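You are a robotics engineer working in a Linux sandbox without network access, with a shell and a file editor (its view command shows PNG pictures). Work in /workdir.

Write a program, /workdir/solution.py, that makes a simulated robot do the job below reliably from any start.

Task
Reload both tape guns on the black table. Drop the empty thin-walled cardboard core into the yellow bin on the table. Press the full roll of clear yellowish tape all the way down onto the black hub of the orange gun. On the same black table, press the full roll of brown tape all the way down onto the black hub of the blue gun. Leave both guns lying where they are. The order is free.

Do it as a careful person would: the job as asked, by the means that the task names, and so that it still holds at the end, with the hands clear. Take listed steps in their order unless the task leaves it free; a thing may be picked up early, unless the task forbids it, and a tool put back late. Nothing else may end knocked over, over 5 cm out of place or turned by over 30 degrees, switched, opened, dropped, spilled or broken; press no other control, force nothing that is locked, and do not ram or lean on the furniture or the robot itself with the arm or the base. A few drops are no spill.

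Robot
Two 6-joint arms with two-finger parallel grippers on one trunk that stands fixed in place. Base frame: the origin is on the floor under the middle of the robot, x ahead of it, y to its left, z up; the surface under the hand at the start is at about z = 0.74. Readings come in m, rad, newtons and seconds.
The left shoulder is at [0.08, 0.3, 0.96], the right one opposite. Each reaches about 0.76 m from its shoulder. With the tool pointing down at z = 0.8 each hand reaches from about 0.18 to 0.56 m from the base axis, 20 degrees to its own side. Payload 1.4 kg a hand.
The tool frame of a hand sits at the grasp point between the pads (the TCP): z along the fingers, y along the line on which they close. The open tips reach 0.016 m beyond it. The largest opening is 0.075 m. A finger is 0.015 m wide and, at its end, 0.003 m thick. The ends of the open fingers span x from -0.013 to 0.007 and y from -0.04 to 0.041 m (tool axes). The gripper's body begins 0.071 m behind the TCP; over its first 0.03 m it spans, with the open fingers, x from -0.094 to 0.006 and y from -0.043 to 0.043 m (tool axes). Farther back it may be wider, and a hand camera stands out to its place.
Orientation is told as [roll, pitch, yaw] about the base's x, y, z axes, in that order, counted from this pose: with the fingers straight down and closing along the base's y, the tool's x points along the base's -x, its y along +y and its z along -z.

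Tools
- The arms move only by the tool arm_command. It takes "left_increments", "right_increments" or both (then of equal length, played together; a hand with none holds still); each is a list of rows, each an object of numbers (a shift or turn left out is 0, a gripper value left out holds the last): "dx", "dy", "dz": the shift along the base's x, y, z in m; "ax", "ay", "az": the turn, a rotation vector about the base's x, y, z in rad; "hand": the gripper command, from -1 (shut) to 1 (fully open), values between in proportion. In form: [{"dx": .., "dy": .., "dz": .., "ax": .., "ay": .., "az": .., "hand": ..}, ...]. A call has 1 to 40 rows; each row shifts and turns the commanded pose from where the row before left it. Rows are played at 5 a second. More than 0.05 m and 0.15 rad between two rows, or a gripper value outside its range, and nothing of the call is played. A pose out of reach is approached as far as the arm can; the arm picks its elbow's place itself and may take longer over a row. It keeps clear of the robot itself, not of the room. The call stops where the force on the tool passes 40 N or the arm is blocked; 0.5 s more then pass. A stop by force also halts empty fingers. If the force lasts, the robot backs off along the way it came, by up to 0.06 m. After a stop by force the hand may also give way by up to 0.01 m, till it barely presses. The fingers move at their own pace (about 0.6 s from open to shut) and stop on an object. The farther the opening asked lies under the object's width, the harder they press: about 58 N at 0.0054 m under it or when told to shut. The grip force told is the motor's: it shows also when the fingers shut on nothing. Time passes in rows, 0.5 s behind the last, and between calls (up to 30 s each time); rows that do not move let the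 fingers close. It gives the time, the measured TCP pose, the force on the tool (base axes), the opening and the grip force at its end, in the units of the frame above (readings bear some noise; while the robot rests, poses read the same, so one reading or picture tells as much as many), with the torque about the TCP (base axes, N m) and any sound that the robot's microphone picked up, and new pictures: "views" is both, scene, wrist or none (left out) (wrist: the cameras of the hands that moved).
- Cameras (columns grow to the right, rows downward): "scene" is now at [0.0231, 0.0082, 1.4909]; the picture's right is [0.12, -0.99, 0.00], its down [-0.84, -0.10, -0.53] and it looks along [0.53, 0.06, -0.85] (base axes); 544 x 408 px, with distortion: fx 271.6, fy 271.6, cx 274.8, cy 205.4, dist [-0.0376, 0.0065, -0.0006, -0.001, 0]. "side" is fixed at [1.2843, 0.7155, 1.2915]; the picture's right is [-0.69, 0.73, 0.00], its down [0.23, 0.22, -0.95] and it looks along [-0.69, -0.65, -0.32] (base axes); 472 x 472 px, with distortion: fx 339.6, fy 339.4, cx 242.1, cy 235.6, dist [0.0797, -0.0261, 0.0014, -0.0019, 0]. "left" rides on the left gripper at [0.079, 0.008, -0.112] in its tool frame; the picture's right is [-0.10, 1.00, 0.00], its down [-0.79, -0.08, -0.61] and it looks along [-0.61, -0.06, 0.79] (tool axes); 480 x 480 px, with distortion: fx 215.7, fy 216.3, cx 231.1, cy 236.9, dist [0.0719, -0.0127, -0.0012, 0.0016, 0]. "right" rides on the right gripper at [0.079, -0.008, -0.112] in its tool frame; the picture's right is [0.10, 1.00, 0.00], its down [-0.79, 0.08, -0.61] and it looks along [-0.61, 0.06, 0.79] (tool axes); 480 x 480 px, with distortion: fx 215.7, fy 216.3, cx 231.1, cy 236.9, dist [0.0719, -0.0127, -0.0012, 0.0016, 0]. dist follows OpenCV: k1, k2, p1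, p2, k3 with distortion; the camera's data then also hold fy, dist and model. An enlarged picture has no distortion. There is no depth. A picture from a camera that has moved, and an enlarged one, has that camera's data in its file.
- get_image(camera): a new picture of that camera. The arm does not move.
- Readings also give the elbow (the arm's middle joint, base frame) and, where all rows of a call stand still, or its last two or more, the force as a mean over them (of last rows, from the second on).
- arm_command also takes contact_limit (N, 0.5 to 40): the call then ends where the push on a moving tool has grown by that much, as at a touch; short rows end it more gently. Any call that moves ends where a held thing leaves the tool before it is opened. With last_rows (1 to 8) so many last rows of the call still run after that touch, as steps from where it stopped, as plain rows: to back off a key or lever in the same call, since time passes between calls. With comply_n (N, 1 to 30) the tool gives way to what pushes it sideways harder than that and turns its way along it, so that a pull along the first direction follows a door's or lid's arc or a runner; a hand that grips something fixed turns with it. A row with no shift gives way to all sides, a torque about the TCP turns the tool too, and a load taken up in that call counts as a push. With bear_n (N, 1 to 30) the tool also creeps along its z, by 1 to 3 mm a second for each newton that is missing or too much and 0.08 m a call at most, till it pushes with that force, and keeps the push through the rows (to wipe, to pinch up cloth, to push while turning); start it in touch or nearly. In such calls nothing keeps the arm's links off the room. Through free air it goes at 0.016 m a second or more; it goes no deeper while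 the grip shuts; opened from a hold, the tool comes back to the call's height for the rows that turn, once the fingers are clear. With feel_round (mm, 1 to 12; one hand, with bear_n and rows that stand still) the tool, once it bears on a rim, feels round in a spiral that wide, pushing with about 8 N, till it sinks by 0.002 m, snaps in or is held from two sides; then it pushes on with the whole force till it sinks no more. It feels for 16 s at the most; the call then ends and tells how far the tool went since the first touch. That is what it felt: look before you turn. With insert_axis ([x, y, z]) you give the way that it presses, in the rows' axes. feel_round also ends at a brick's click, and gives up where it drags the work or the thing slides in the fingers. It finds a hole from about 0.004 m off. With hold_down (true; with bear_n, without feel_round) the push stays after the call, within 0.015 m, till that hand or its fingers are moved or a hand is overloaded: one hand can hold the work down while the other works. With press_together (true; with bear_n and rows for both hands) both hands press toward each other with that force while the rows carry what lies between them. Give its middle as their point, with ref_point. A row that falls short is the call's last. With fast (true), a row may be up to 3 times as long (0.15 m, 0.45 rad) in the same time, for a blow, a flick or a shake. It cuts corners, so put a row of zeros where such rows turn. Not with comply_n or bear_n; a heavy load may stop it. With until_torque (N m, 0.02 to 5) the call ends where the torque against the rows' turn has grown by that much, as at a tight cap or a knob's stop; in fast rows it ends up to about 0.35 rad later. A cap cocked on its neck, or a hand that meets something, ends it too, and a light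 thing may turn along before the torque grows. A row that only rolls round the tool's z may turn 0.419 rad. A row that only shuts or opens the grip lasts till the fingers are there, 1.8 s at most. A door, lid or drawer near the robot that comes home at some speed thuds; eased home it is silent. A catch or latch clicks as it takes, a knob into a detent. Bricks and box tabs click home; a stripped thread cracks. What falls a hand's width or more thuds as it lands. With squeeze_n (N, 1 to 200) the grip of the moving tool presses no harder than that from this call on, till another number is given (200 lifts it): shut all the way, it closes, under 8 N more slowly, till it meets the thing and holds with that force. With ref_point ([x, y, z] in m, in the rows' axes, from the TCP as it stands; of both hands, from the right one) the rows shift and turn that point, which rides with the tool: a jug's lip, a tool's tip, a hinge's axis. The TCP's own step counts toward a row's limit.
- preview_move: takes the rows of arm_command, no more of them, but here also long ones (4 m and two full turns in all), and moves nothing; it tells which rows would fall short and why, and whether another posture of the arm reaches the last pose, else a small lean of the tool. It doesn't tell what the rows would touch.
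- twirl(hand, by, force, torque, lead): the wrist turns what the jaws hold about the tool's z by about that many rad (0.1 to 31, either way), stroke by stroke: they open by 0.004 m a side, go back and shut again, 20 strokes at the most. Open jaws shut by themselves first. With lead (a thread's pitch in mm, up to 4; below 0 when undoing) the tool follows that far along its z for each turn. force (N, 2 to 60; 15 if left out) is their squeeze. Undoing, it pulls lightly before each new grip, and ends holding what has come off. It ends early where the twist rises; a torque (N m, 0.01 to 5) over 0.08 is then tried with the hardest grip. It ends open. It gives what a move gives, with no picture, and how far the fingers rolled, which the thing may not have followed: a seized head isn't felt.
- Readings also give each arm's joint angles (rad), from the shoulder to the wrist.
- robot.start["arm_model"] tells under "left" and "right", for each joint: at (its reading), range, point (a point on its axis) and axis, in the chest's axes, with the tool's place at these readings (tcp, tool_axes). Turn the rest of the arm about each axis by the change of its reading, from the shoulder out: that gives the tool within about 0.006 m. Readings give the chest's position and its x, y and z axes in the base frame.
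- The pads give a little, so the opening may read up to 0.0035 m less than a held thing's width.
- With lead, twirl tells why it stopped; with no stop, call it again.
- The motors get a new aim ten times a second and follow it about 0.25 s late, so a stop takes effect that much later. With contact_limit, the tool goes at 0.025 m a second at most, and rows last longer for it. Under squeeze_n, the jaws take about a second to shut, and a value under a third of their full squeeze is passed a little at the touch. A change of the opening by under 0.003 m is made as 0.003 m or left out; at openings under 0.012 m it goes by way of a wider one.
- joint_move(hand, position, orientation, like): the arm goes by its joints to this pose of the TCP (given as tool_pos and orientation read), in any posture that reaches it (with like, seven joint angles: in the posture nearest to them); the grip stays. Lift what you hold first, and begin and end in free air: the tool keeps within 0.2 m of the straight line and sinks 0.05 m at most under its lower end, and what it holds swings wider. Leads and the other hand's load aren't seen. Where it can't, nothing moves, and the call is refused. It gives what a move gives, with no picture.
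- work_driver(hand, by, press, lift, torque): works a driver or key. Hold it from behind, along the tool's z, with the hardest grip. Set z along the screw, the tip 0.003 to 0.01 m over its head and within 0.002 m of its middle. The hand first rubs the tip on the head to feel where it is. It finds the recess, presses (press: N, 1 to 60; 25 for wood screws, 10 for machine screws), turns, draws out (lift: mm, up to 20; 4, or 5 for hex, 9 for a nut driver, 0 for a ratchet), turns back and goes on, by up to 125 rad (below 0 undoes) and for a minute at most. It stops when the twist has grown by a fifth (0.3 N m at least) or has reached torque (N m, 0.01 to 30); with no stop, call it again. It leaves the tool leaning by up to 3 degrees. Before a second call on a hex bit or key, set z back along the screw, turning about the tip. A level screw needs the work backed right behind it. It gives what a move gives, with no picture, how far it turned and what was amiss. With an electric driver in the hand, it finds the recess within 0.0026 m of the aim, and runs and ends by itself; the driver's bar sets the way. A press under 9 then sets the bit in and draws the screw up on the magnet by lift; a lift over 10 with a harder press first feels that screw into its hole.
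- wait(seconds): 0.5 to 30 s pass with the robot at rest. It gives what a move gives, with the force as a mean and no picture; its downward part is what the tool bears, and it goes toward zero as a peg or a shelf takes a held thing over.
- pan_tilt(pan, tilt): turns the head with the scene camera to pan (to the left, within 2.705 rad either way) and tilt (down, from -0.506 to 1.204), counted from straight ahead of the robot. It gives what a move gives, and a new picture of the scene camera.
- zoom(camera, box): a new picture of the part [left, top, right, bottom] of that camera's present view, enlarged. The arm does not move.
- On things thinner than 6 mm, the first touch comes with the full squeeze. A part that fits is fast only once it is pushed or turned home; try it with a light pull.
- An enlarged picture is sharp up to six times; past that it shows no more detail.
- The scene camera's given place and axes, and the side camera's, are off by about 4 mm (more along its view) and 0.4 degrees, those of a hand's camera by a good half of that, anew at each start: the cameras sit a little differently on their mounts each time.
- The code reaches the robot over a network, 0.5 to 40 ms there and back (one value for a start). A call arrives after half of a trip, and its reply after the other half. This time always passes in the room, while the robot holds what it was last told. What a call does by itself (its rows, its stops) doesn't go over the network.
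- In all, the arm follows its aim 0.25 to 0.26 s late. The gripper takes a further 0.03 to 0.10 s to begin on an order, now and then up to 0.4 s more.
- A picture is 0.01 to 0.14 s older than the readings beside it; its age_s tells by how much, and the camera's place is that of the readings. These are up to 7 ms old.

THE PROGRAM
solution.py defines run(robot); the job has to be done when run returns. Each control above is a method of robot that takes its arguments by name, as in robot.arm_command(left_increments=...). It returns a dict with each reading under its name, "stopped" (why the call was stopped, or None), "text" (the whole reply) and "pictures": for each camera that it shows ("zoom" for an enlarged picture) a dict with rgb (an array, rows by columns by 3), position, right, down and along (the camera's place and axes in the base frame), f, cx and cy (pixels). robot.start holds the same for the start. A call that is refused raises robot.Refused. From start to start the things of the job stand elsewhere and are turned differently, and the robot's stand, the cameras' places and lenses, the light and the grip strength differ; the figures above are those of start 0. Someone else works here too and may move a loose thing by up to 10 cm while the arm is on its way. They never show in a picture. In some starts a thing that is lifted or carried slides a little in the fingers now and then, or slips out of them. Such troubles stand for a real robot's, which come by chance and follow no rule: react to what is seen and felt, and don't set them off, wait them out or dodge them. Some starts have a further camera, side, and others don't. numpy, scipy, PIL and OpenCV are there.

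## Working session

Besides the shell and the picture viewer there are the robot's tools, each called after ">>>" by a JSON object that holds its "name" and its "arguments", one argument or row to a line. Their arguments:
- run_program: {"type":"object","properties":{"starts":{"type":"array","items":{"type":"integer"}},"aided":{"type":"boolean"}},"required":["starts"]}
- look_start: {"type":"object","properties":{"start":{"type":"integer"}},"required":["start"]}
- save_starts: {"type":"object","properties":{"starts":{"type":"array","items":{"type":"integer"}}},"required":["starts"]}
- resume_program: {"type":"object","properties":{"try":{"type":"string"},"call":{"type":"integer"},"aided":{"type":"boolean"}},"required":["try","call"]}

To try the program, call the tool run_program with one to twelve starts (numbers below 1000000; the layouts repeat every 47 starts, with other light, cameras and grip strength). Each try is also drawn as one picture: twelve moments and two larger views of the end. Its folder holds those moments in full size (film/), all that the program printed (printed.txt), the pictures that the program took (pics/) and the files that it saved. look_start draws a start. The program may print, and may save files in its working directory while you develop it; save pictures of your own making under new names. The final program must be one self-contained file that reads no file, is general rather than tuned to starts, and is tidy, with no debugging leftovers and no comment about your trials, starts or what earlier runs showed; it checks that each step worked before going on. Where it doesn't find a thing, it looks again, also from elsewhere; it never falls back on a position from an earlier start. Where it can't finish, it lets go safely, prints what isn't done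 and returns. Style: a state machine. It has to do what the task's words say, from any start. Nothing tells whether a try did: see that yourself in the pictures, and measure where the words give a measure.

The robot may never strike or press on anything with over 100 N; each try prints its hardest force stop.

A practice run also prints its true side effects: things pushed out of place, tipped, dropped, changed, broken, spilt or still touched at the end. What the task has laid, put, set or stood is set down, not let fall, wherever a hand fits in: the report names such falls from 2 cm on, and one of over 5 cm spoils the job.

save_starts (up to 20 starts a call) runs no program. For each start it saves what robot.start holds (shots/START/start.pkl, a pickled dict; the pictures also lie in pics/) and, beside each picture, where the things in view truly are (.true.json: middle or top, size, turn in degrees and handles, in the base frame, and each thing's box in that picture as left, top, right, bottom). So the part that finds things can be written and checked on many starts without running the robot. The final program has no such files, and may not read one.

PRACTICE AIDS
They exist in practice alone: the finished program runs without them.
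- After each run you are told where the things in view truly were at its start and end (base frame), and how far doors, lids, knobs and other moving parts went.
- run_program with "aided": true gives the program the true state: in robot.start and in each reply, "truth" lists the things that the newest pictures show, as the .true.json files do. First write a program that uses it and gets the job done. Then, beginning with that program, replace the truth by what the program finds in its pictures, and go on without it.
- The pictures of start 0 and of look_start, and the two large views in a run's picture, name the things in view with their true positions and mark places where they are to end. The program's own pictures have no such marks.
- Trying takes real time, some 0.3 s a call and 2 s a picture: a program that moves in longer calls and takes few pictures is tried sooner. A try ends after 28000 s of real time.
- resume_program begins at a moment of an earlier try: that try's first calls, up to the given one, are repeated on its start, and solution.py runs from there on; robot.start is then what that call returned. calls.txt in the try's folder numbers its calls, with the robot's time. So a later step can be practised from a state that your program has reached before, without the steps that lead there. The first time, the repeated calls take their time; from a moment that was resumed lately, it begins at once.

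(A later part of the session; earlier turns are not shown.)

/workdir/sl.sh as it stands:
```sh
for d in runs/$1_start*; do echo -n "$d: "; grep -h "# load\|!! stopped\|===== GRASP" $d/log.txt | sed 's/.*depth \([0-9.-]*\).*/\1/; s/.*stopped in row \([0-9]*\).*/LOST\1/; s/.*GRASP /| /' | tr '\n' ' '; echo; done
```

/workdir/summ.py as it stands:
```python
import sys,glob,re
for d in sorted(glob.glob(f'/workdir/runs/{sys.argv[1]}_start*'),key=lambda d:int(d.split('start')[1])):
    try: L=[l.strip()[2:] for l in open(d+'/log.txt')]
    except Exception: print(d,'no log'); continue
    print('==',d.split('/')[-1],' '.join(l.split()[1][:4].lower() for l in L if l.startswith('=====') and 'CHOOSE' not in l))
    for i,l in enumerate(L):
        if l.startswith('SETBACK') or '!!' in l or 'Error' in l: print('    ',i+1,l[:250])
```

>>> {"name": "run_program", "arguments": {
  "starts": [31,32,33,34,35,36,37,38],
  "aided": true
}}

```text
start 31: the program ran to its end; ended at 222 s after 174 calls; force stops 0; side effects: none; picture: runs/016_start31/film.png
truly, at the start (base frame, m): empty tape core middle [0.364, -0.061, 0.776], turned 24.0 degrees; parts bin middle [0.801, -0.361, 0.802], turned 19.0 degrees; clear tape roll middle [0.459, -0.295, 0.776], turned 159.0 degrees; orange tape gun hub top [0.497, -0.028, 0.746], turned -90.0 degrees; brown tape stock roll middle [0.368, 0.429, 0.776], turned -51.0 degrees; blue tape gun hub top [0.56, 0.22, 0.747], turned -90.0 degrees; second clear tape length middle [0.403, -0.306, 0.776], turned to -0.0 degrees (shut 0.0, open 140.0); first clear tape length middle [0.403, -0.284, 0.776], turned to -0.0 degrees (shut 0.0, open 140.0); third clear tape length middle [0.41, -0.326, 0.776], turned to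 0.0 degrees (shut 0.0, open 140.0); fourth clear tape length middle [0.425, -0.341, 0.776], turned to 0.0 degrees (shut 0.0, open 140.0); blue gun brake knob middle [0.56, 0.22, 0.823], turned to 0.0 degrees (shut 0.0, open 180.0); orange gun wiper middle [0.496, -0.146, 0.782], turned to 0.0 degrees (shut -20.0, open 50.0); blue gun hub middle [0.56, 0.22, 0.777], turned to -0.1 degrees (shut 0.0, open 360.0); blue gun hub spring middle [0.578, 0.251, 0.778], slid to -0.0 (shut 0.0, open 0.004); orange gun roller middle [0.561, -0.126, 0.782], turned to -0.0 degrees (shut 0.0, open 360.0); blue gun wiper middle [0.559, 0.102, 0.782], turned to -0.0 degrees (shut -20.0, open 50.0)
truly, at the end (base frame, m): empty tape core middle [0.834, -0.375, 0.78], turned 24.0 degrees; parts bin middle [0.801, -0.361, 0.802], turned 19.0 degrees; clear tape roll middle [0.496, -0.026, 0.782], turned 162.0 degrees; orange tape gun hub top [0.495, -0.027, 0.746], turned -90.0 degrees; brown tape stock roll middle [0.558, 0.217, 0.782], turned -74.0 degrees
truly, parts that move: second clear tape length turns from 0 (shut) to 140 (open) degrees: -0 at the start, -0.1 to -0 on the way, 0 at the end; first clear tape length turns from 0 (shut) to 140 (open) degrees: -0 at the start, -0.1 to -0 on the way, 0 at the end; third clear tape length turns from 0 (shut) to 140 (open) degrees: 0 at the start, -0.1 to 0 on the way, 0 at the end; fourth clear tape length turns from 0 (shut) to 140 (open) degrees: 0 at the start, 0 to 0 on the way, 0 at the end; blue gun brake knob turns from 0 (shut) to 180 (open) degrees: 0 at the start, 0 to 0 on the way, 0 at the end; orange gun wiper turns from -20 (shut) to 50 (open) degrees: 0 at the start, 0 to 0 on the way, 0 at the end; blue gun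 hub turns from 0 (shut) to 360 (open) degrees: -0.1 at the start, -0.8 to 0.5 on the way, -0.8 at the end; blue gun hub spring slides from 0 (shut) to 4 (open) mm: -0 at the start, -0 to 1.4 on the way, 1.2 at the end

start 32: the program ran to its end; ended at 237 s after 195 calls; force stops 0; side effects: none; picture: runs/016_start32/film.png
truly, at the start (base frame, m): empty tape core middle [0.319, -0.138, 0.776], turned 53.0 degrees; parts bin middle [0.725, -0.401, 0.802], turned 99.0 degrees; clear tape roll middle [0.423, -0.418, 0.776], turned 159.0 degrees; orange tape gun hub top [0.447, -0.128, 0.746], turned -90.0 degrees; brown tape stock roll middle [0.492, 0.367, 0.776], turned 175.0 degrees; blue tape gun hub top [0.51, 0.12, 0.747], turned -90.0 degrees; orange gun wiper middle [0.446, -0.246, 0.782], turned to 0.0 degrees (shut -20.0, open 50.0); first clear tape length middle [0.366, -0.407, 0.776], turned to -0.0 degrees (shut 0.0, open 140.0); orange gun roller middle [0.511, -0.226, 0.782], turned to -0.0 degrees (shut 0.0, open 360.0); second clear tape length middle [0.367, -0.429, 0.776], turned to -0.0 degrees (shut 0.0, open 140.0); orange gun brake knob middle [0.447, -0.128, 0.823], turned to 0.0 degrees (shut 0.0, open 180.0); orange gun tape guide middle [0.538, -0.208, 0.786], turned to -0.2 degrees (shut 0.0, open 38.0); orange gun hub middle [0.447, -0.129, 0.777], turned to -0.0 degrees (shut 0.0, open 360.0); blue gun brake knob middle [0.51, 0.12, 0.823], turned to 0.0 degrees (shut 0.0, open 180.0); blue gun hub spring middle [0.528, 0.151, 0.778], slid to -0.0 (shut 0.0, open 0.004); orange gun hub spring middle [0.465, -0.097, 0.778], slid to -0.0 (shut 0.0, open 0.004)
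truly, at the end (base frame, m): empty tape core middle [0.717, -0.401, 0.78], turned -1.0 degrees; parts bin middle [0.725, -0.401, 0.802], turned 99.0 degrees; clear tape roll middle [0.447, -0.128, 0.782], turned -167.0 degrees; orange tape gun hub top [0.446, -0.129, 0.746], turned -90.0 degrees; brown tape stock roll middle [0.51, 0.118, 0.782], turned 139.0 degrees; blue tape gun hub top [0.509, 0.117, 0.746], turned -89.0 degrees
truly, parts that move: orange gun wiper turns from -20 (shut) to 50 (open) degrees: 0 at the start, 0 to 0 on the way, 0 at the end; first clear tape length turns from 0 (shut) to 140 (open) degrees: -0 at the start, -0.1 to -0 on the way, -0 at the end; orange gun roller turns from 0 (shut) to 360 (open) degrees: -0 at the start, -0 to -0 on the way, -0 at the end; second clear tape length turns from 0 (shut) to 140 (open) degrees: -0 at the start, -0.1 to -0 on the way, -0 at the end; orange gun brake knob turns from 0 (shut) to 180 (open) degrees: 0 at the start, 0 to 0 on the way, 0 at the end; orange gun tape guide turns from 0 (shut) to 38 (open) degrees: -0.2 at the start, -0.2 to -0.2 on the way, -0.2 at the end; orange gun hub turns from 0 (shut) to 360 (open) degrees: -0 at the start, -2.2 to 1 on the way, -2.2 at the end; blue gun brake knob turns from 0 (shut) to 180 (open) degrees: 0 at the start, 0 to 0 on the way, 0 at the end

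start 33: the program ran to its end; ended at 221 s after 172 calls; force stops 0; side effects: none; picture: runs/016_start33/film.png
truly, at the start (base frame, m): empty tape core middle [0.249, -0.126, 0.776], turned -26.0 degrees; parts bin middle [0.747, -0.319, 0.802], turned -84.0 degrees; clear tape roll middle [0.516, -0.274, 0.776], turned -174.0 degrees; orange tape gun hub top [0.497, -0.078, 0.746], turned -90.0 degrees; brown tape stock roll middle [0.523, 0.291, 0.776], turned 172.0 degrees; blue tape gun hub top [0.56, 0.17, 0.747], turned -90.0 degrees; first clear tape length middle [0.461, -0.291, 0.776], turned to -0.0 degrees (shut 0.0, open 140.0); second clear tape length middle [0.471, -0.31, 0.776], turned to -0.0 degrees (shut 0.0, open 140.0); third clear tape length middle [0.487, -0.324, 0.776], turned to 0.0 degrees (shut 0.0, open 140.0); fourth clear tape length middle [0.507, -0.331, 0.776], turned to 0.0 degrees (shut 0.0, open 140.0); fifth clear tape length middle [0.529, -0.33, 0.776], turned to -0.0 degrees (shut 0.0, open 140.0); orange gun wiper middle [0.496, -0.196, 0.782], turned to 0.0 degrees (shut -20.0, open 50.0); sixth clear tape length middle [0.548, -0.321, 0.776], turned to 0.0 degrees (shut 0.0, open 140.0); blue gun brake knob middle [0.56, 0.17, 0.823], turned to 0.0 degrees (shut 0.0, open 180.0); orange gun roller middle [0.561, -0.176, 0.782], turned to -0.0 degrees (shut 0.0, open 360.0); blue gun hub middle [0.56, 0.17, 0.777], turned to -0.1 degrees (shut 0.0, open 360.0)
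truly, at the end (base frame, m): empty tape core middle [0.764, -0.324, 0.78], turned -98.0 degrees; parts bin middle [0.747, -0.319, 0.802], turned -84.0 degrees; clear tape roll middle [0.495, -0.075, 0.782], turned -128.0 degrees; orange tape gun hub top [0.495, -0.076, 0.746], turned -91.0 degrees; brown tape stock roll middle [0.559, 0.166, 0.782], turned 150.0 degrees
truly, parts that move: first clear tape length turns from 0 (shut) to 140 (open) degrees: -0 at the start, -0.1 to -0 on the way, 0 at the end; second clear tape length turns from 0 (shut) to 140 (open) degrees: -0 at the start, -0.1 to -0 on the way, 0 at the end; third clear tape length turns from 0 (shut) to 140 (open) degrees: 0 at the start, -0.1 to 0 on the way, -0 at the end; fourth clear tape length turns from 0 (shut) to 140 (open) degrees: 0 at the start, 0 to 0 on the way, 0 at the end; fifth clear tape length turns from 0 (shut) to 140 (open) degrees: -0 at the start, -0 to -0 on the way, 0 at the end; orange gun wiper turns from -20 (shut) to 50 (open) degrees: 0 at the start, 0 to 0 on the way, 0 at the end; sixth clear tape length turns from 0 (shut) to 140 (open) degrees: 0 at the start, 0 to 0 on the way, 0 at the end; blue gun brake knob turns from 0 (shut) to 180 (open) degrees: 0 at the start, 0 to 0 on the way, 0 at the end

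start 34: the program ran to its end; ended at 235 s after 188 calls; force stops 0; side effects: none; picture: runs/016_start34/film.png
truly, at the start (base frame, m): empty tape core middle [0.243, -0.217, 0.776], turned 126.0 degrees; parts bin middle [0.743, -0.403, 0.802], turned 170.0 degrees; clear tape roll middle [0.466, -0.338, 0.776], turned -112.0 degrees; orange tape gun hub top [0.497, -0.028, 0.746], turned -90.0 degrees; brown tape stock roll middle [0.34, 0.492, 0.776], turned 50.0 degrees; blue tape gun hub top [0.56, 0.22, 0.747], turned -90.0 degrees; blue gun brake knob middle [0.56, 0.22, 0.823], turned to 0.0 degrees (shut 0.0, open 180.0); orange gun wiper middle [0.496, -0.146, 0.782], turned to 0.0 degrees (shut -20.0, open 50.0); blue gun hub middle [0.56, 0.22, 0.777], turned to -0.1 degrees (shut 0.0, open 360.0); blue gun hub spring middle [0.578, 0.251, 0.778], slid to -0.0 (shut 0.0, open 0.004); orange gun roller middle [0.561, -0.126, 0.782], turned to -0.0 degrees (shut 0.0, open 360.0); blue gun wiper middle [0.559, 0.102, 0.782], turned to -0.0 degrees (shut -20.0, open 50.0); orange gun tape guide middle [0.588, -0.108, 0.786], turned to -0.2 degrees (shut 0.0, open 38.0); orange gun brake knob middle [0.497, -0.028, 0.823], turned to 0.0 degrees (shut 0.0, open 180.0); blue gun roller middle [0.624, 0.122, 0.782], turned to 1.9 degrees (shut 0.0, open 360.0); orange gun hub middle [0.497, -0.029, 0.777], turned to -0.0 degrees (shut 0.0, open 360.0)
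truly, at the end (base frame, m): empty tape core middle [0.758, -0.39, 0.78], turned 40.0 degrees; parts bin middle [0.743, -0.403, 0.802], turned 170.0 degrees; clear tape roll middle [0.497, -0.026, 0.782], turned -119.0 degrees; orange tape gun hub top [0.497, -0.026, 0.746], turned -91.0 degrees; brown tape stock roll middle [0.56, 0.22, 0.782], turned -2.0 degrees; blue tape gun hub top [0.56, 0.219, 0.746], turned -90.0 degrees
truly, parts that move: blue gun brake knob turns from 0 (shut) to 180 (open) degrees: 0 at the start, 0 to 0 on the way, 0 at the end; orange gun wiper turns from -20 (shut) to 50 (open) degrees: 0 at the start, 0 to 0 on the way, 0 at the end; blue gun hub turns from 0 (shut) to 360 (open) degrees: -0.1 at the start, -2.1 to -0.1 on the way, -2.1 at the end; blue gun hub spring slides from 0 (shut) to 4 (open) mm: -0 at the start, -0 to 2 on the way, 1.6 at the end; orange gun roller turns from 0 (shut) to 360 (open) degrees: -0 at the start, -0.1 to -0 on the way, -0.1 at the end; blue gun wiper turns from -20 (shut) to 50 (open) degrees: -0 at the start, -0 to -0 on the way, 0 at the end; orange gun tape guide turns from 0 (shut) to 38 (open) degrees: -0.2 at the start, -0.2 to -0.2 on the way, -0.2 at the end; orange gun brake knob turns from 0 (shut) to 180 (open) degrees: 0 at the start, 0 to 0 on the way, 0 at the end

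start 35: the program ran to its end; ended at 241 s after 195 calls; force stops 0; side effects: none; picture: runs/016_start35/film.png
truly, at the start (base frame, m): empty tape core middle [0.26, 0.007, 0.776], turned 157.0 degrees; parts bin middle [0.817, -0.282, 0.802], turned 76.0 degrees; clear tape roll middle [0.421, -0.293, 0.776], turned 67.0 degrees; orange tape gun hub top [0.447, 0.022, 0.746], turned -90.0 degrees; brown tape stock roll middle [0.447, 0.462, 0.776], turned -55.0 degrees; blue tape gun hub top [0.51, 0.27, 0.747], turned -90.0 degrees; seventh clear tape length middle [0.37, -0.319, 0.776], turned to 0.0 degrees (shut 0.0, open 140.0); sixth clear tape length middle [0.364, -0.298, 0.776], turned to 0.0 degrees (shut 0.0, open 140.0); eighth clear tape length middle [0.383, -0.336, 0.776], turned to 0.0 degrees (shut 0.0, open 140.0); fifth clear tape length middle [0.366, -0.277, 0.776], turned to -0.0 degrees (shut 0.0, open 140.0); blue gun brake knob middle [0.51, 0.27, 0.823], turned to 0.0 degrees (shut 0.0, open 180.0); blue gun hub middle [0.51, 0.27, 0.777], turned to -0.1 degrees (shut 0.0, open 360.0); blue gun hub spring middle [0.528, 0.301, 0.778], slid to -0.0 (shut 0.0, open 0.004); blue gun wiper middle [0.509, 0.152, 0.782], turned to -0.0 degrees (shut -20.0, open 50.0); orange gun wiper middle [0.446, -0.096, 0.782], turned to 0.0 degrees (shut -20.0, open 50.0); blue gun roller middle [0.574, 0.172, 0.782], turned to 1.9 degrees (shut 0.0, open 360.0)
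truly, at the end (base frame, m): empty tape core middle [0.826, -0.274, 0.78], turned 91.0 degrees; parts bin middle [0.817, -0.282, 0.802], turned 77.0 degrees; clear tape roll middle [0.445, 0.026, 0.782], turned 119.0 degrees; orange tape gun hub top [0.444, 0.025, 0.746], turned -91.0 degrees; brown tape stock roll middle [0.514, 0.269, 0.782], turned -76.0 degrees; blue tape gun hub top [0.513, 0.268, 0.746], turned -90.0 degrees
truly, parts that move: seventh clear tape length turns from 0 (shut) to 140 (open) degrees: 0 at the start, 0 to 0 on the way, 0 at the end; sixth clear tape length turns from 0 (shut) to 140 (open) degrees: 0 at the start, 0 to 0 on the way, -0 at the end; eighth clear tape length turns from 0 (shut) to 140 (open) degrees: 0 at the start, 0 to 0 on the way, 0 at the end; fifth clear tape length turns from 0 (shut) to 140 (open) degrees: -0 at the start, -0 to -0 on the way, -0 at the end; blue gun brake knob turns from 0 (shut) to 180 (open) degrees: 0 at the start, 0 to 0 on the way, 0 at the end; blue gun hub turns from 0 (shut) to 360 (open) degrees: -0.1 at the start, -2.6 to -0.1 on the way, -2.3 at the end; blue gun hub spring slides from 0 (shut) to 4 (open) mm: -0 at the start, -0 to 2.4 on the way, 1.2 at the end; blue gun wiper turns from -20 (shut) to 50 (open) degrees: -0 at the start, -0 to -0 on the way, 0 at the end

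start 36: the program ran to its end; ended at 300 s after 243 calls; force stops 0; side effects: none; picture: runs/016_start36/film.png
truly, at the start (base frame, m): empty tape core middle [0.303, -0.161, 0.776], turned 23.0 degrees; parts bin middle [0.747, -0.427, 0.802], turned 74.0 degrees; clear tape roll middle [0.489, -0.433, 0.776], turned 52.0 degrees; orange tape gun hub top [0.497, -0.128, 0.746], turned -90.0 degrees; brown tape stock roll middle [0.333, 0.25, 0.776], turned -51.0 degrees; blue tape gun hub top [0.56, 0.12, 0.747], turned -90.0 degrees; orange gun wiper middle [0.496, -0.246, 0.782], turned to 0.0 degrees (shut -20.0, open 50.0); fourth clear tape length middle [0.455, -0.387, 0.776], turned to 0.0 degrees (shut 0.0, open 140.0); third clear tape length middle [0.474, -0.378, 0.776], turned to 0.0 degrees (shut 0.0, open 140.0); fifth clear tape length middle [0.44, -0.403, 0.776], turned to -0.0 degrees (shut 0.0, open 140.0); sixth clear tape length middle [0.432, -0.423, 0.776], turned to 0.0 degrees (shut 0.0, open 140.0); seventh clear tape length middle [0.433, -0.444, 0.776], turned to 0.0 degrees (shut 0.0, open 140.0); eighth clear tape length middle [0.441, -0.464, 0.776], turned to 0.0 degrees (shut 0.0, open 140.0); orange gun roller middle [0.561, -0.226, 0.782], turned to -0.0 degrees (shut 0.0, open 360.0); orange gun brake knob middle [0.497, -0.128, 0.823], turned to 0.0 degrees (shut 0.0, open 180.0); orange gun hub middle [0.497, -0.129, 0.777], turned to -0.0 degrees (shut 0.0, open 360.0)
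truly, at the end (base frame, m): empty tape core middle [0.759, -0.429, 0.78], turned -27.0 degrees; parts bin middle [0.747, -0.427, 0.802], turned 74.0 degrees; clear tape roll middle [0.493, -0.125, 0.782], turned 55.0 degrees; orange tape gun hub top [0.492, -0.126, 0.746], turned -90.0 degrees; brown tape stock roll middle [0.56, 0.116, 0.782], turned -15.0 degrees; blue tape gun hub top [0.56, 0.116, 0.746], turned -88.0 degrees
truly, parts that move: orange gun wiper turns from -20 (shut) to 50 (open) degrees: 0 at the start, -0.1 to 0 on the way, -0 at the end; fourth clear tape length turns from 0 (shut) to 140 (open) degrees: 0 at the start, 0 to 0 on the way, -0 at the end; third clear tape length turns from 0 (shut) to 140 (open) degrees: 0 at the start, 0 to 0 on the way, 0 at the end; fifth clear tape length turns from 0 (shut) to 140 (open) degrees: -0 at the start, -0 to -0 on the way, 0 at the end; sixth clear tape length turns from 0 (shut) to 140 (open) degrees: 0 at the start, 0 to 0 on the way, 0 at the end; seventh clear tape length turns from 0 (shut) to 140 (open) degrees: 0 at the start, 0 to 0 on the way, -0 at the end; eighth clear tape length turns from 0 (shut) to 140 (open) degrees: 0 at the start, 0 to 0 on the way, 0 at the end; orange gun roller turns from 0 (shut) to 360 (open) degrees: -0 at the start, -0 to -0 on the way, -0 at the end

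start 37: the program ran to its end; ended at 208 s after 170 calls; force stops 0; side effects: none; picture: runs/016_start37/film.png
truly, at the start (base frame, m): empty tape core middle [0.243, -0.171, 0.776], turned 135.0 degrees; parts bin middle [0.795, -0.307, 0.802], turned 58.0 degrees; clear tape roll middle [0.473, -0.281, 0.776], turned -63.0 degrees; orange tape gun hub top [0.447, 0.022, 0.746], turned -90.0 degrees; brown tape stock roll middle [0.51, 0.455, 0.776], turned -83.0 degrees; blue gun brake knob middle [0.51, 0.27, 0.823], turned to 0.0 degrees (shut 0.0, open 180.0); blue gun hub middle [0.51, 0.27, 0.777], turned to -0.1 degrees (shut 0.0, open 360.0); blue gun hub spring middle [0.528, 0.301, 0.778], slid to -0.0 (shut 0.0, open 0.004); blue gun wiper middle [0.509, 0.152, 0.782], turned to -0.0 degrees (shut -20.0, open 50.0); orange gun wiper middle [0.446, -0.096, 0.782], turned to 0.0 degrees (shut -20.0, open 50.0); blue gun roller middle [0.574, 0.172, 0.782], turned to 1.9 degrees (shut 0.0, open 360.0); blue gun tape guide middle [0.601, 0.19, 0.786], turned to -0.2 degrees (shut 0.0, open 38.0); blue tape gun middle [0.6, 0.232, 0.782], turned -90.0 degrees; orange gun roller middle [0.511, -0.076, 0.782], turned to -0.0 degrees (shut 0.0, open 360.0); orange gun hub spring middle [0.465, 0.053, 0.778], slid to -0.0 (shut 0.0, open 0.004); orange gun brake knob middle [0.447, 0.022, 0.823], turned to 0.0 degrees (shut 0.0, open 180.0)
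truly, at the end (base frame, m): empty tape core middle [0.802, -0.327, 0.78], turned 88.0 degrees; parts bin middle [0.795, -0.307, 0.802], turned 59.0 degrees; clear tape roll middle [0.446, 0.025, 0.782], turned -24.0 degrees; orange tape gun hub top [0.445, 0.025, 0.746], turned -92.0 degrees; brown tape stock roll middle [0.511, 0.27, 0.782], turned -106.0 degrees
truly, parts that move: blue gun brake knob turns from 0 (shut) to 180 (open) degrees: 0 at the start, 0 to 0 on the way, 0 at the end; blue gun hub turns from 0 (shut) to 360 (open) degrees: -0.1 at the start, -0.3 to 3.2 on the way, 3.2 at the end; blue gun hub spring slides from 0 (shut) to 4 (open) mm: -0 at the start, -0 to -0 on the way, -0 at the end; blue gun wiper turns from -20 (shut) to 50 (open) degrees: -0 at the start, -0 to -0 on the way, 0 at the end; orange gun wiper turns from -20 (shut) to 50 (open) degrees: 0 at the start, 0 to 0 on the way, -0 at the end; blue gun roller turns from 0 (shut) to 360 (open) degrees: 1.9 at the start, 1.8 to 1.9 on the way, 1.8 at the end; blue gun tape guide turns from 0 (shut) to 38 (open) degrees: -0.2 at the start, -0.2 to -0.2 on the way, -0.2 at the end; orange gun roller turns from 0 (shut) to 360 (open) degrees: -0 at the start, -0 to -0 on the way, -0 at the end

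start 38: the program ran to its end; ended at 218 s after 166 calls; force stops 0; side effects: none; picture: runs/016_start38/film.png
truly, at the start (base frame, m): empty tape core middle [0.319, -0.078, 0.776], turned -103.0 degrees; parts bin middle [0.76, -0.341, 0.802], turned -38.0 degrees; clear tape roll middle [0.533, -0.18, 0.776], turned 96.0 degrees; orange tape gun hub top [0.447, 0.022, 0.746], turned -90.0 degrees; brown tape stock roll middle [0.47, 0.45, 0.776], turned -67.0 degrees; blue tape gun hub top [0.51, 0.27, 0.747], turned -90.0 degrees; blue gun brake knob middle [0.51, 0.27, 0.823], turned to 0.0 degrees (shut 0.0, open 180.0); blue gun hub middle [0.51, 0.27, 0.777], turned to -0.1 degrees (shut 0.0, open 360.0); seventh clear tape length middle [0.501, -0.227, 0.776], turned to 0.0 degrees (shut 0.0, open 140.0); blue gun hub spring middle [0.528, 0.301, 0.778], slid to -0.0 (shut 0.0, open 0.004); fifth clear tape length middle [0.477, -0.193, 0.776], turned to -0.0 degrees (shut 0.0, open 140.0); eighth clear tape length middle [0.52, -0.236, 0.776], turned to 0.0 degrees (shut 0.0, open 140.0); fourth clear tape length middle [0.476, -0.171, 0.776], turned to 0.0 degrees (shut 0.0, open 140.0); third clear tape length middle [0.483, -0.151, 0.776], turned to 0.0 degrees (shut 0.0, open 140.0); blue gun wiper middle [0.509, 0.152, 0.782], turned to -0.0 degrees (shut -20.0, open 50.0); orange gun wiper middle [0.446, -0.096, 0.782], turned to 0.0 degrees (shut -20.0, open 50.0)
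truly, at the end (base frame, m): empty tape core middle [0.771, -0.362, 0.78], turned -139.0 degrees; parts bin middle [0.76, -0.341, 0.802], turned -38.0 degrees; clear tape roll middle [0.447, 0.022, 0.782], turned 124.0 degrees; orange tape gun hub top [0.447, 0.021, 0.746], turned -90.0 degrees; brown tape stock roll middle [0.51, 0.27, 0.782], turned -107.0 degrees; blue tape gun hub top [0.509, 0.27, 0.746], turned -90.0 degrees
truly, parts that move: blue gun brake knob turns from 0 (shut) to 180 (open) degrees: 0 at the start, 0 to 0 on the way, 0 at the end; blue gun hub turns from 0 (shut) to 360 (open) degrees: -0.1 at the start, -3 to 0.3 on the way, -3 at the end; seventh clear tape length turns from 0 (shut) to 140 (open) degrees: 0 at the start, 0 to 0 on the way, 0 at the end; blue gun hub spring slides from 0 (shut) to 4 (open) mm: -0 at the start, -0 to 2.7 on the way, 1.2 at the end; fifth clear tape length turns from 0 (shut) to 140 (open) degrees: -0 at the start, -0.1 to -0 on the way, -0 at the end; eighth clear tape length turns from 0 (shut) to 140 (open) degrees: 0 at the start, 0 to 0 on the way, -0 at the end; fourth clear tape length turns from 0 (shut) to 140 (open) degrees: 0 at the start, 0 to 0 on the way, -0 at the end; third clear tape length turns from 0 (shut) to 140 (open) degrees: 0 at the start, 0 to 0 on the way, 0 at the end
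```

```bash
cd /workdir; python3 summ.py 016; sh sl.sh 016; cat runs/016_*/printed.txt; for s in 31 32 33 34 35 36 37 38; do echo $s $(grep 'world' runs/016_start$s/log.txt | head -1| sed 's/.*} (//') $(grep -h 'drop shift\|core patch' runs/016_start$s/log.txt | sed 's/ *# //'); done
```

```text
== 016_start31 surv appr gras drop surv appr gras alig moun surv pres surv appr gras alig moun surv pres surv
== 016_start32 surv appr gras drop surv appr gras alig reco surv appr gras alig moun surv pres surv appr gras alig moun surv pres surv
     111 54 arm_command r n18 t72.1 pos[0.4131, -0.4413, 0.9299] gap 0.0000 F[-2.5, -0.2, -0.1] !! stopped in row 6 (right hand): the held thing left the tool; the commanded pose is now the measured one []
     113 SETBACK the right arm stopped: stopped in row 6 (right hand): the held thing left the tool; the commanded pose is now the measured one
== 016_start33 surv appr gras drop surv appr gras alig moun surv pres surv appr gras alig moun surv pres surv
== 016_start34 surv appr gras drop surv appr gras alig moun surv pres surv appr gras alig moun surv pres surv
== 016_start35 surv appr gras drop surv appr gras alig moun surv pres surv appr reco surv appr gras alig moun surv pres surv
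     232 SETBACK the brown tube isn't where it was
== 016_start36 surv appr gras drop surv appr gras alig moun surv pres surv appr reco surv appr gras reco surv appr gras alig reco surv appr gras alig moun surv pres surv
     220 SETBACK the brown tube isn't where it was
     264 136 arm_command l n4 t169.9 pos[0.3218, 0.2161, 0.8587] gap 0.0000 F[1.9, 0.0, -0.5] !! stopped in row 4 (left hand): the held thing left the tool; the commanded pose is now the measured one []
     266 SETBACK the left arm stopped: stopped in row 4 (left hand): the held thing left the tool; the commanded pose is now the measured one
     318 162 arm_command l n15 t203.5 pos[0.3595, 0.2123, 0.8989] gap 0.0000 F[0.8, 0.0, -0.3] !! stopped in row 4 (left hand): the held thing left the tool; the commanded pose is now the measured one []
     320 SETBACK the left arm stopped: stopped in row 4 (left hand): the held thing left the tool; the commanded pose is now the measured one
== 016_start37 surv appr gras drop surv appr gras alig moun surv pres surv appr gras alig moun surv pres surv
== 016_start38 surv appr gras drop surv appr gras alig moun surv pres surv appr gras alig moun surv pres surv
runs/016_start31: | core 23.726 22.558 | clear 24.071 24.044 | brown 24.6 24.802 
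runs/016_start32: | core 20.841 20.798 | clear 23.392 LOST6 | clear 24.138 19.573 | brown 23.819 22.959 
runs/016_start33: | core 23.123 22.863 | clear 24.67 24.003 | brown 25.452 25.376 
runs/016_start34: | core 21.542 21.856 | clear 23.236 22.949 | brown 23.352 23.372 
runs/016_start35: | core 21.443 21.553 | clear 24.167 23.81 | brown 23.138 23.51 
runs/016_start36: | core 21.757 21.384 | clear 23.047 22.924 | brown LOST4 | brown 23.539 LOST4 | brown 23.646 22.004 
runs/016_start37: | core 23.179 23.525 | clear 22.134 22.143 | brown 22.517 22.642 
runs/016_start38: | core 22.753 22.715 | clear 24.074 24.244 | brown 25.133 25.19 
31 [0.804, -0.362], 109) drop shift [-1.1 0. -8.2] sink 0.04 aim [ 31.4 -2.8 165.9] core patch 6309
32 [0.725, -0.392], 189) drop shift [-7.3 -2.4 -0. ] sink 0.08 aim [ 31.5 -0.2 124.3] core patch 3704
33 [0.749, -0.318], 5) drop shift [ 3.8 -1.4 -8.1] sink 0.06 aim [-14.8 0.6 144.6] core patch 4972
34 [0.742, -0.401], 260) drop shift [-11.5 -2.1 15.9] sink 0.1 aim [-14.9 -2.1 104.5] core patch 3729
35 [0.82, -0.28], 166) drop shift [ 0.8 -13.1 15.8] sink 0.06 aim [ 30.3 -0.2 145. ] core patch 5363
36 [0.756, -0.427], 166) drop shift [-1.2 -6.3 10. ] sink 0.06 aim [ 14.5 -0.2 144.9] core patch 3986
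37 [0.801, -0.305], 148) drop shift [ 3.3 -6.7 -7.5] sink 0.04 aim [ 30.1 0.1 165.2] core patch 6358
38 [0.763, -0.334], 52) drop shift [-0.6 -0.9 0.3] sink 0.04 aim [-30.3 0.5 164.5] core patch 4704
```

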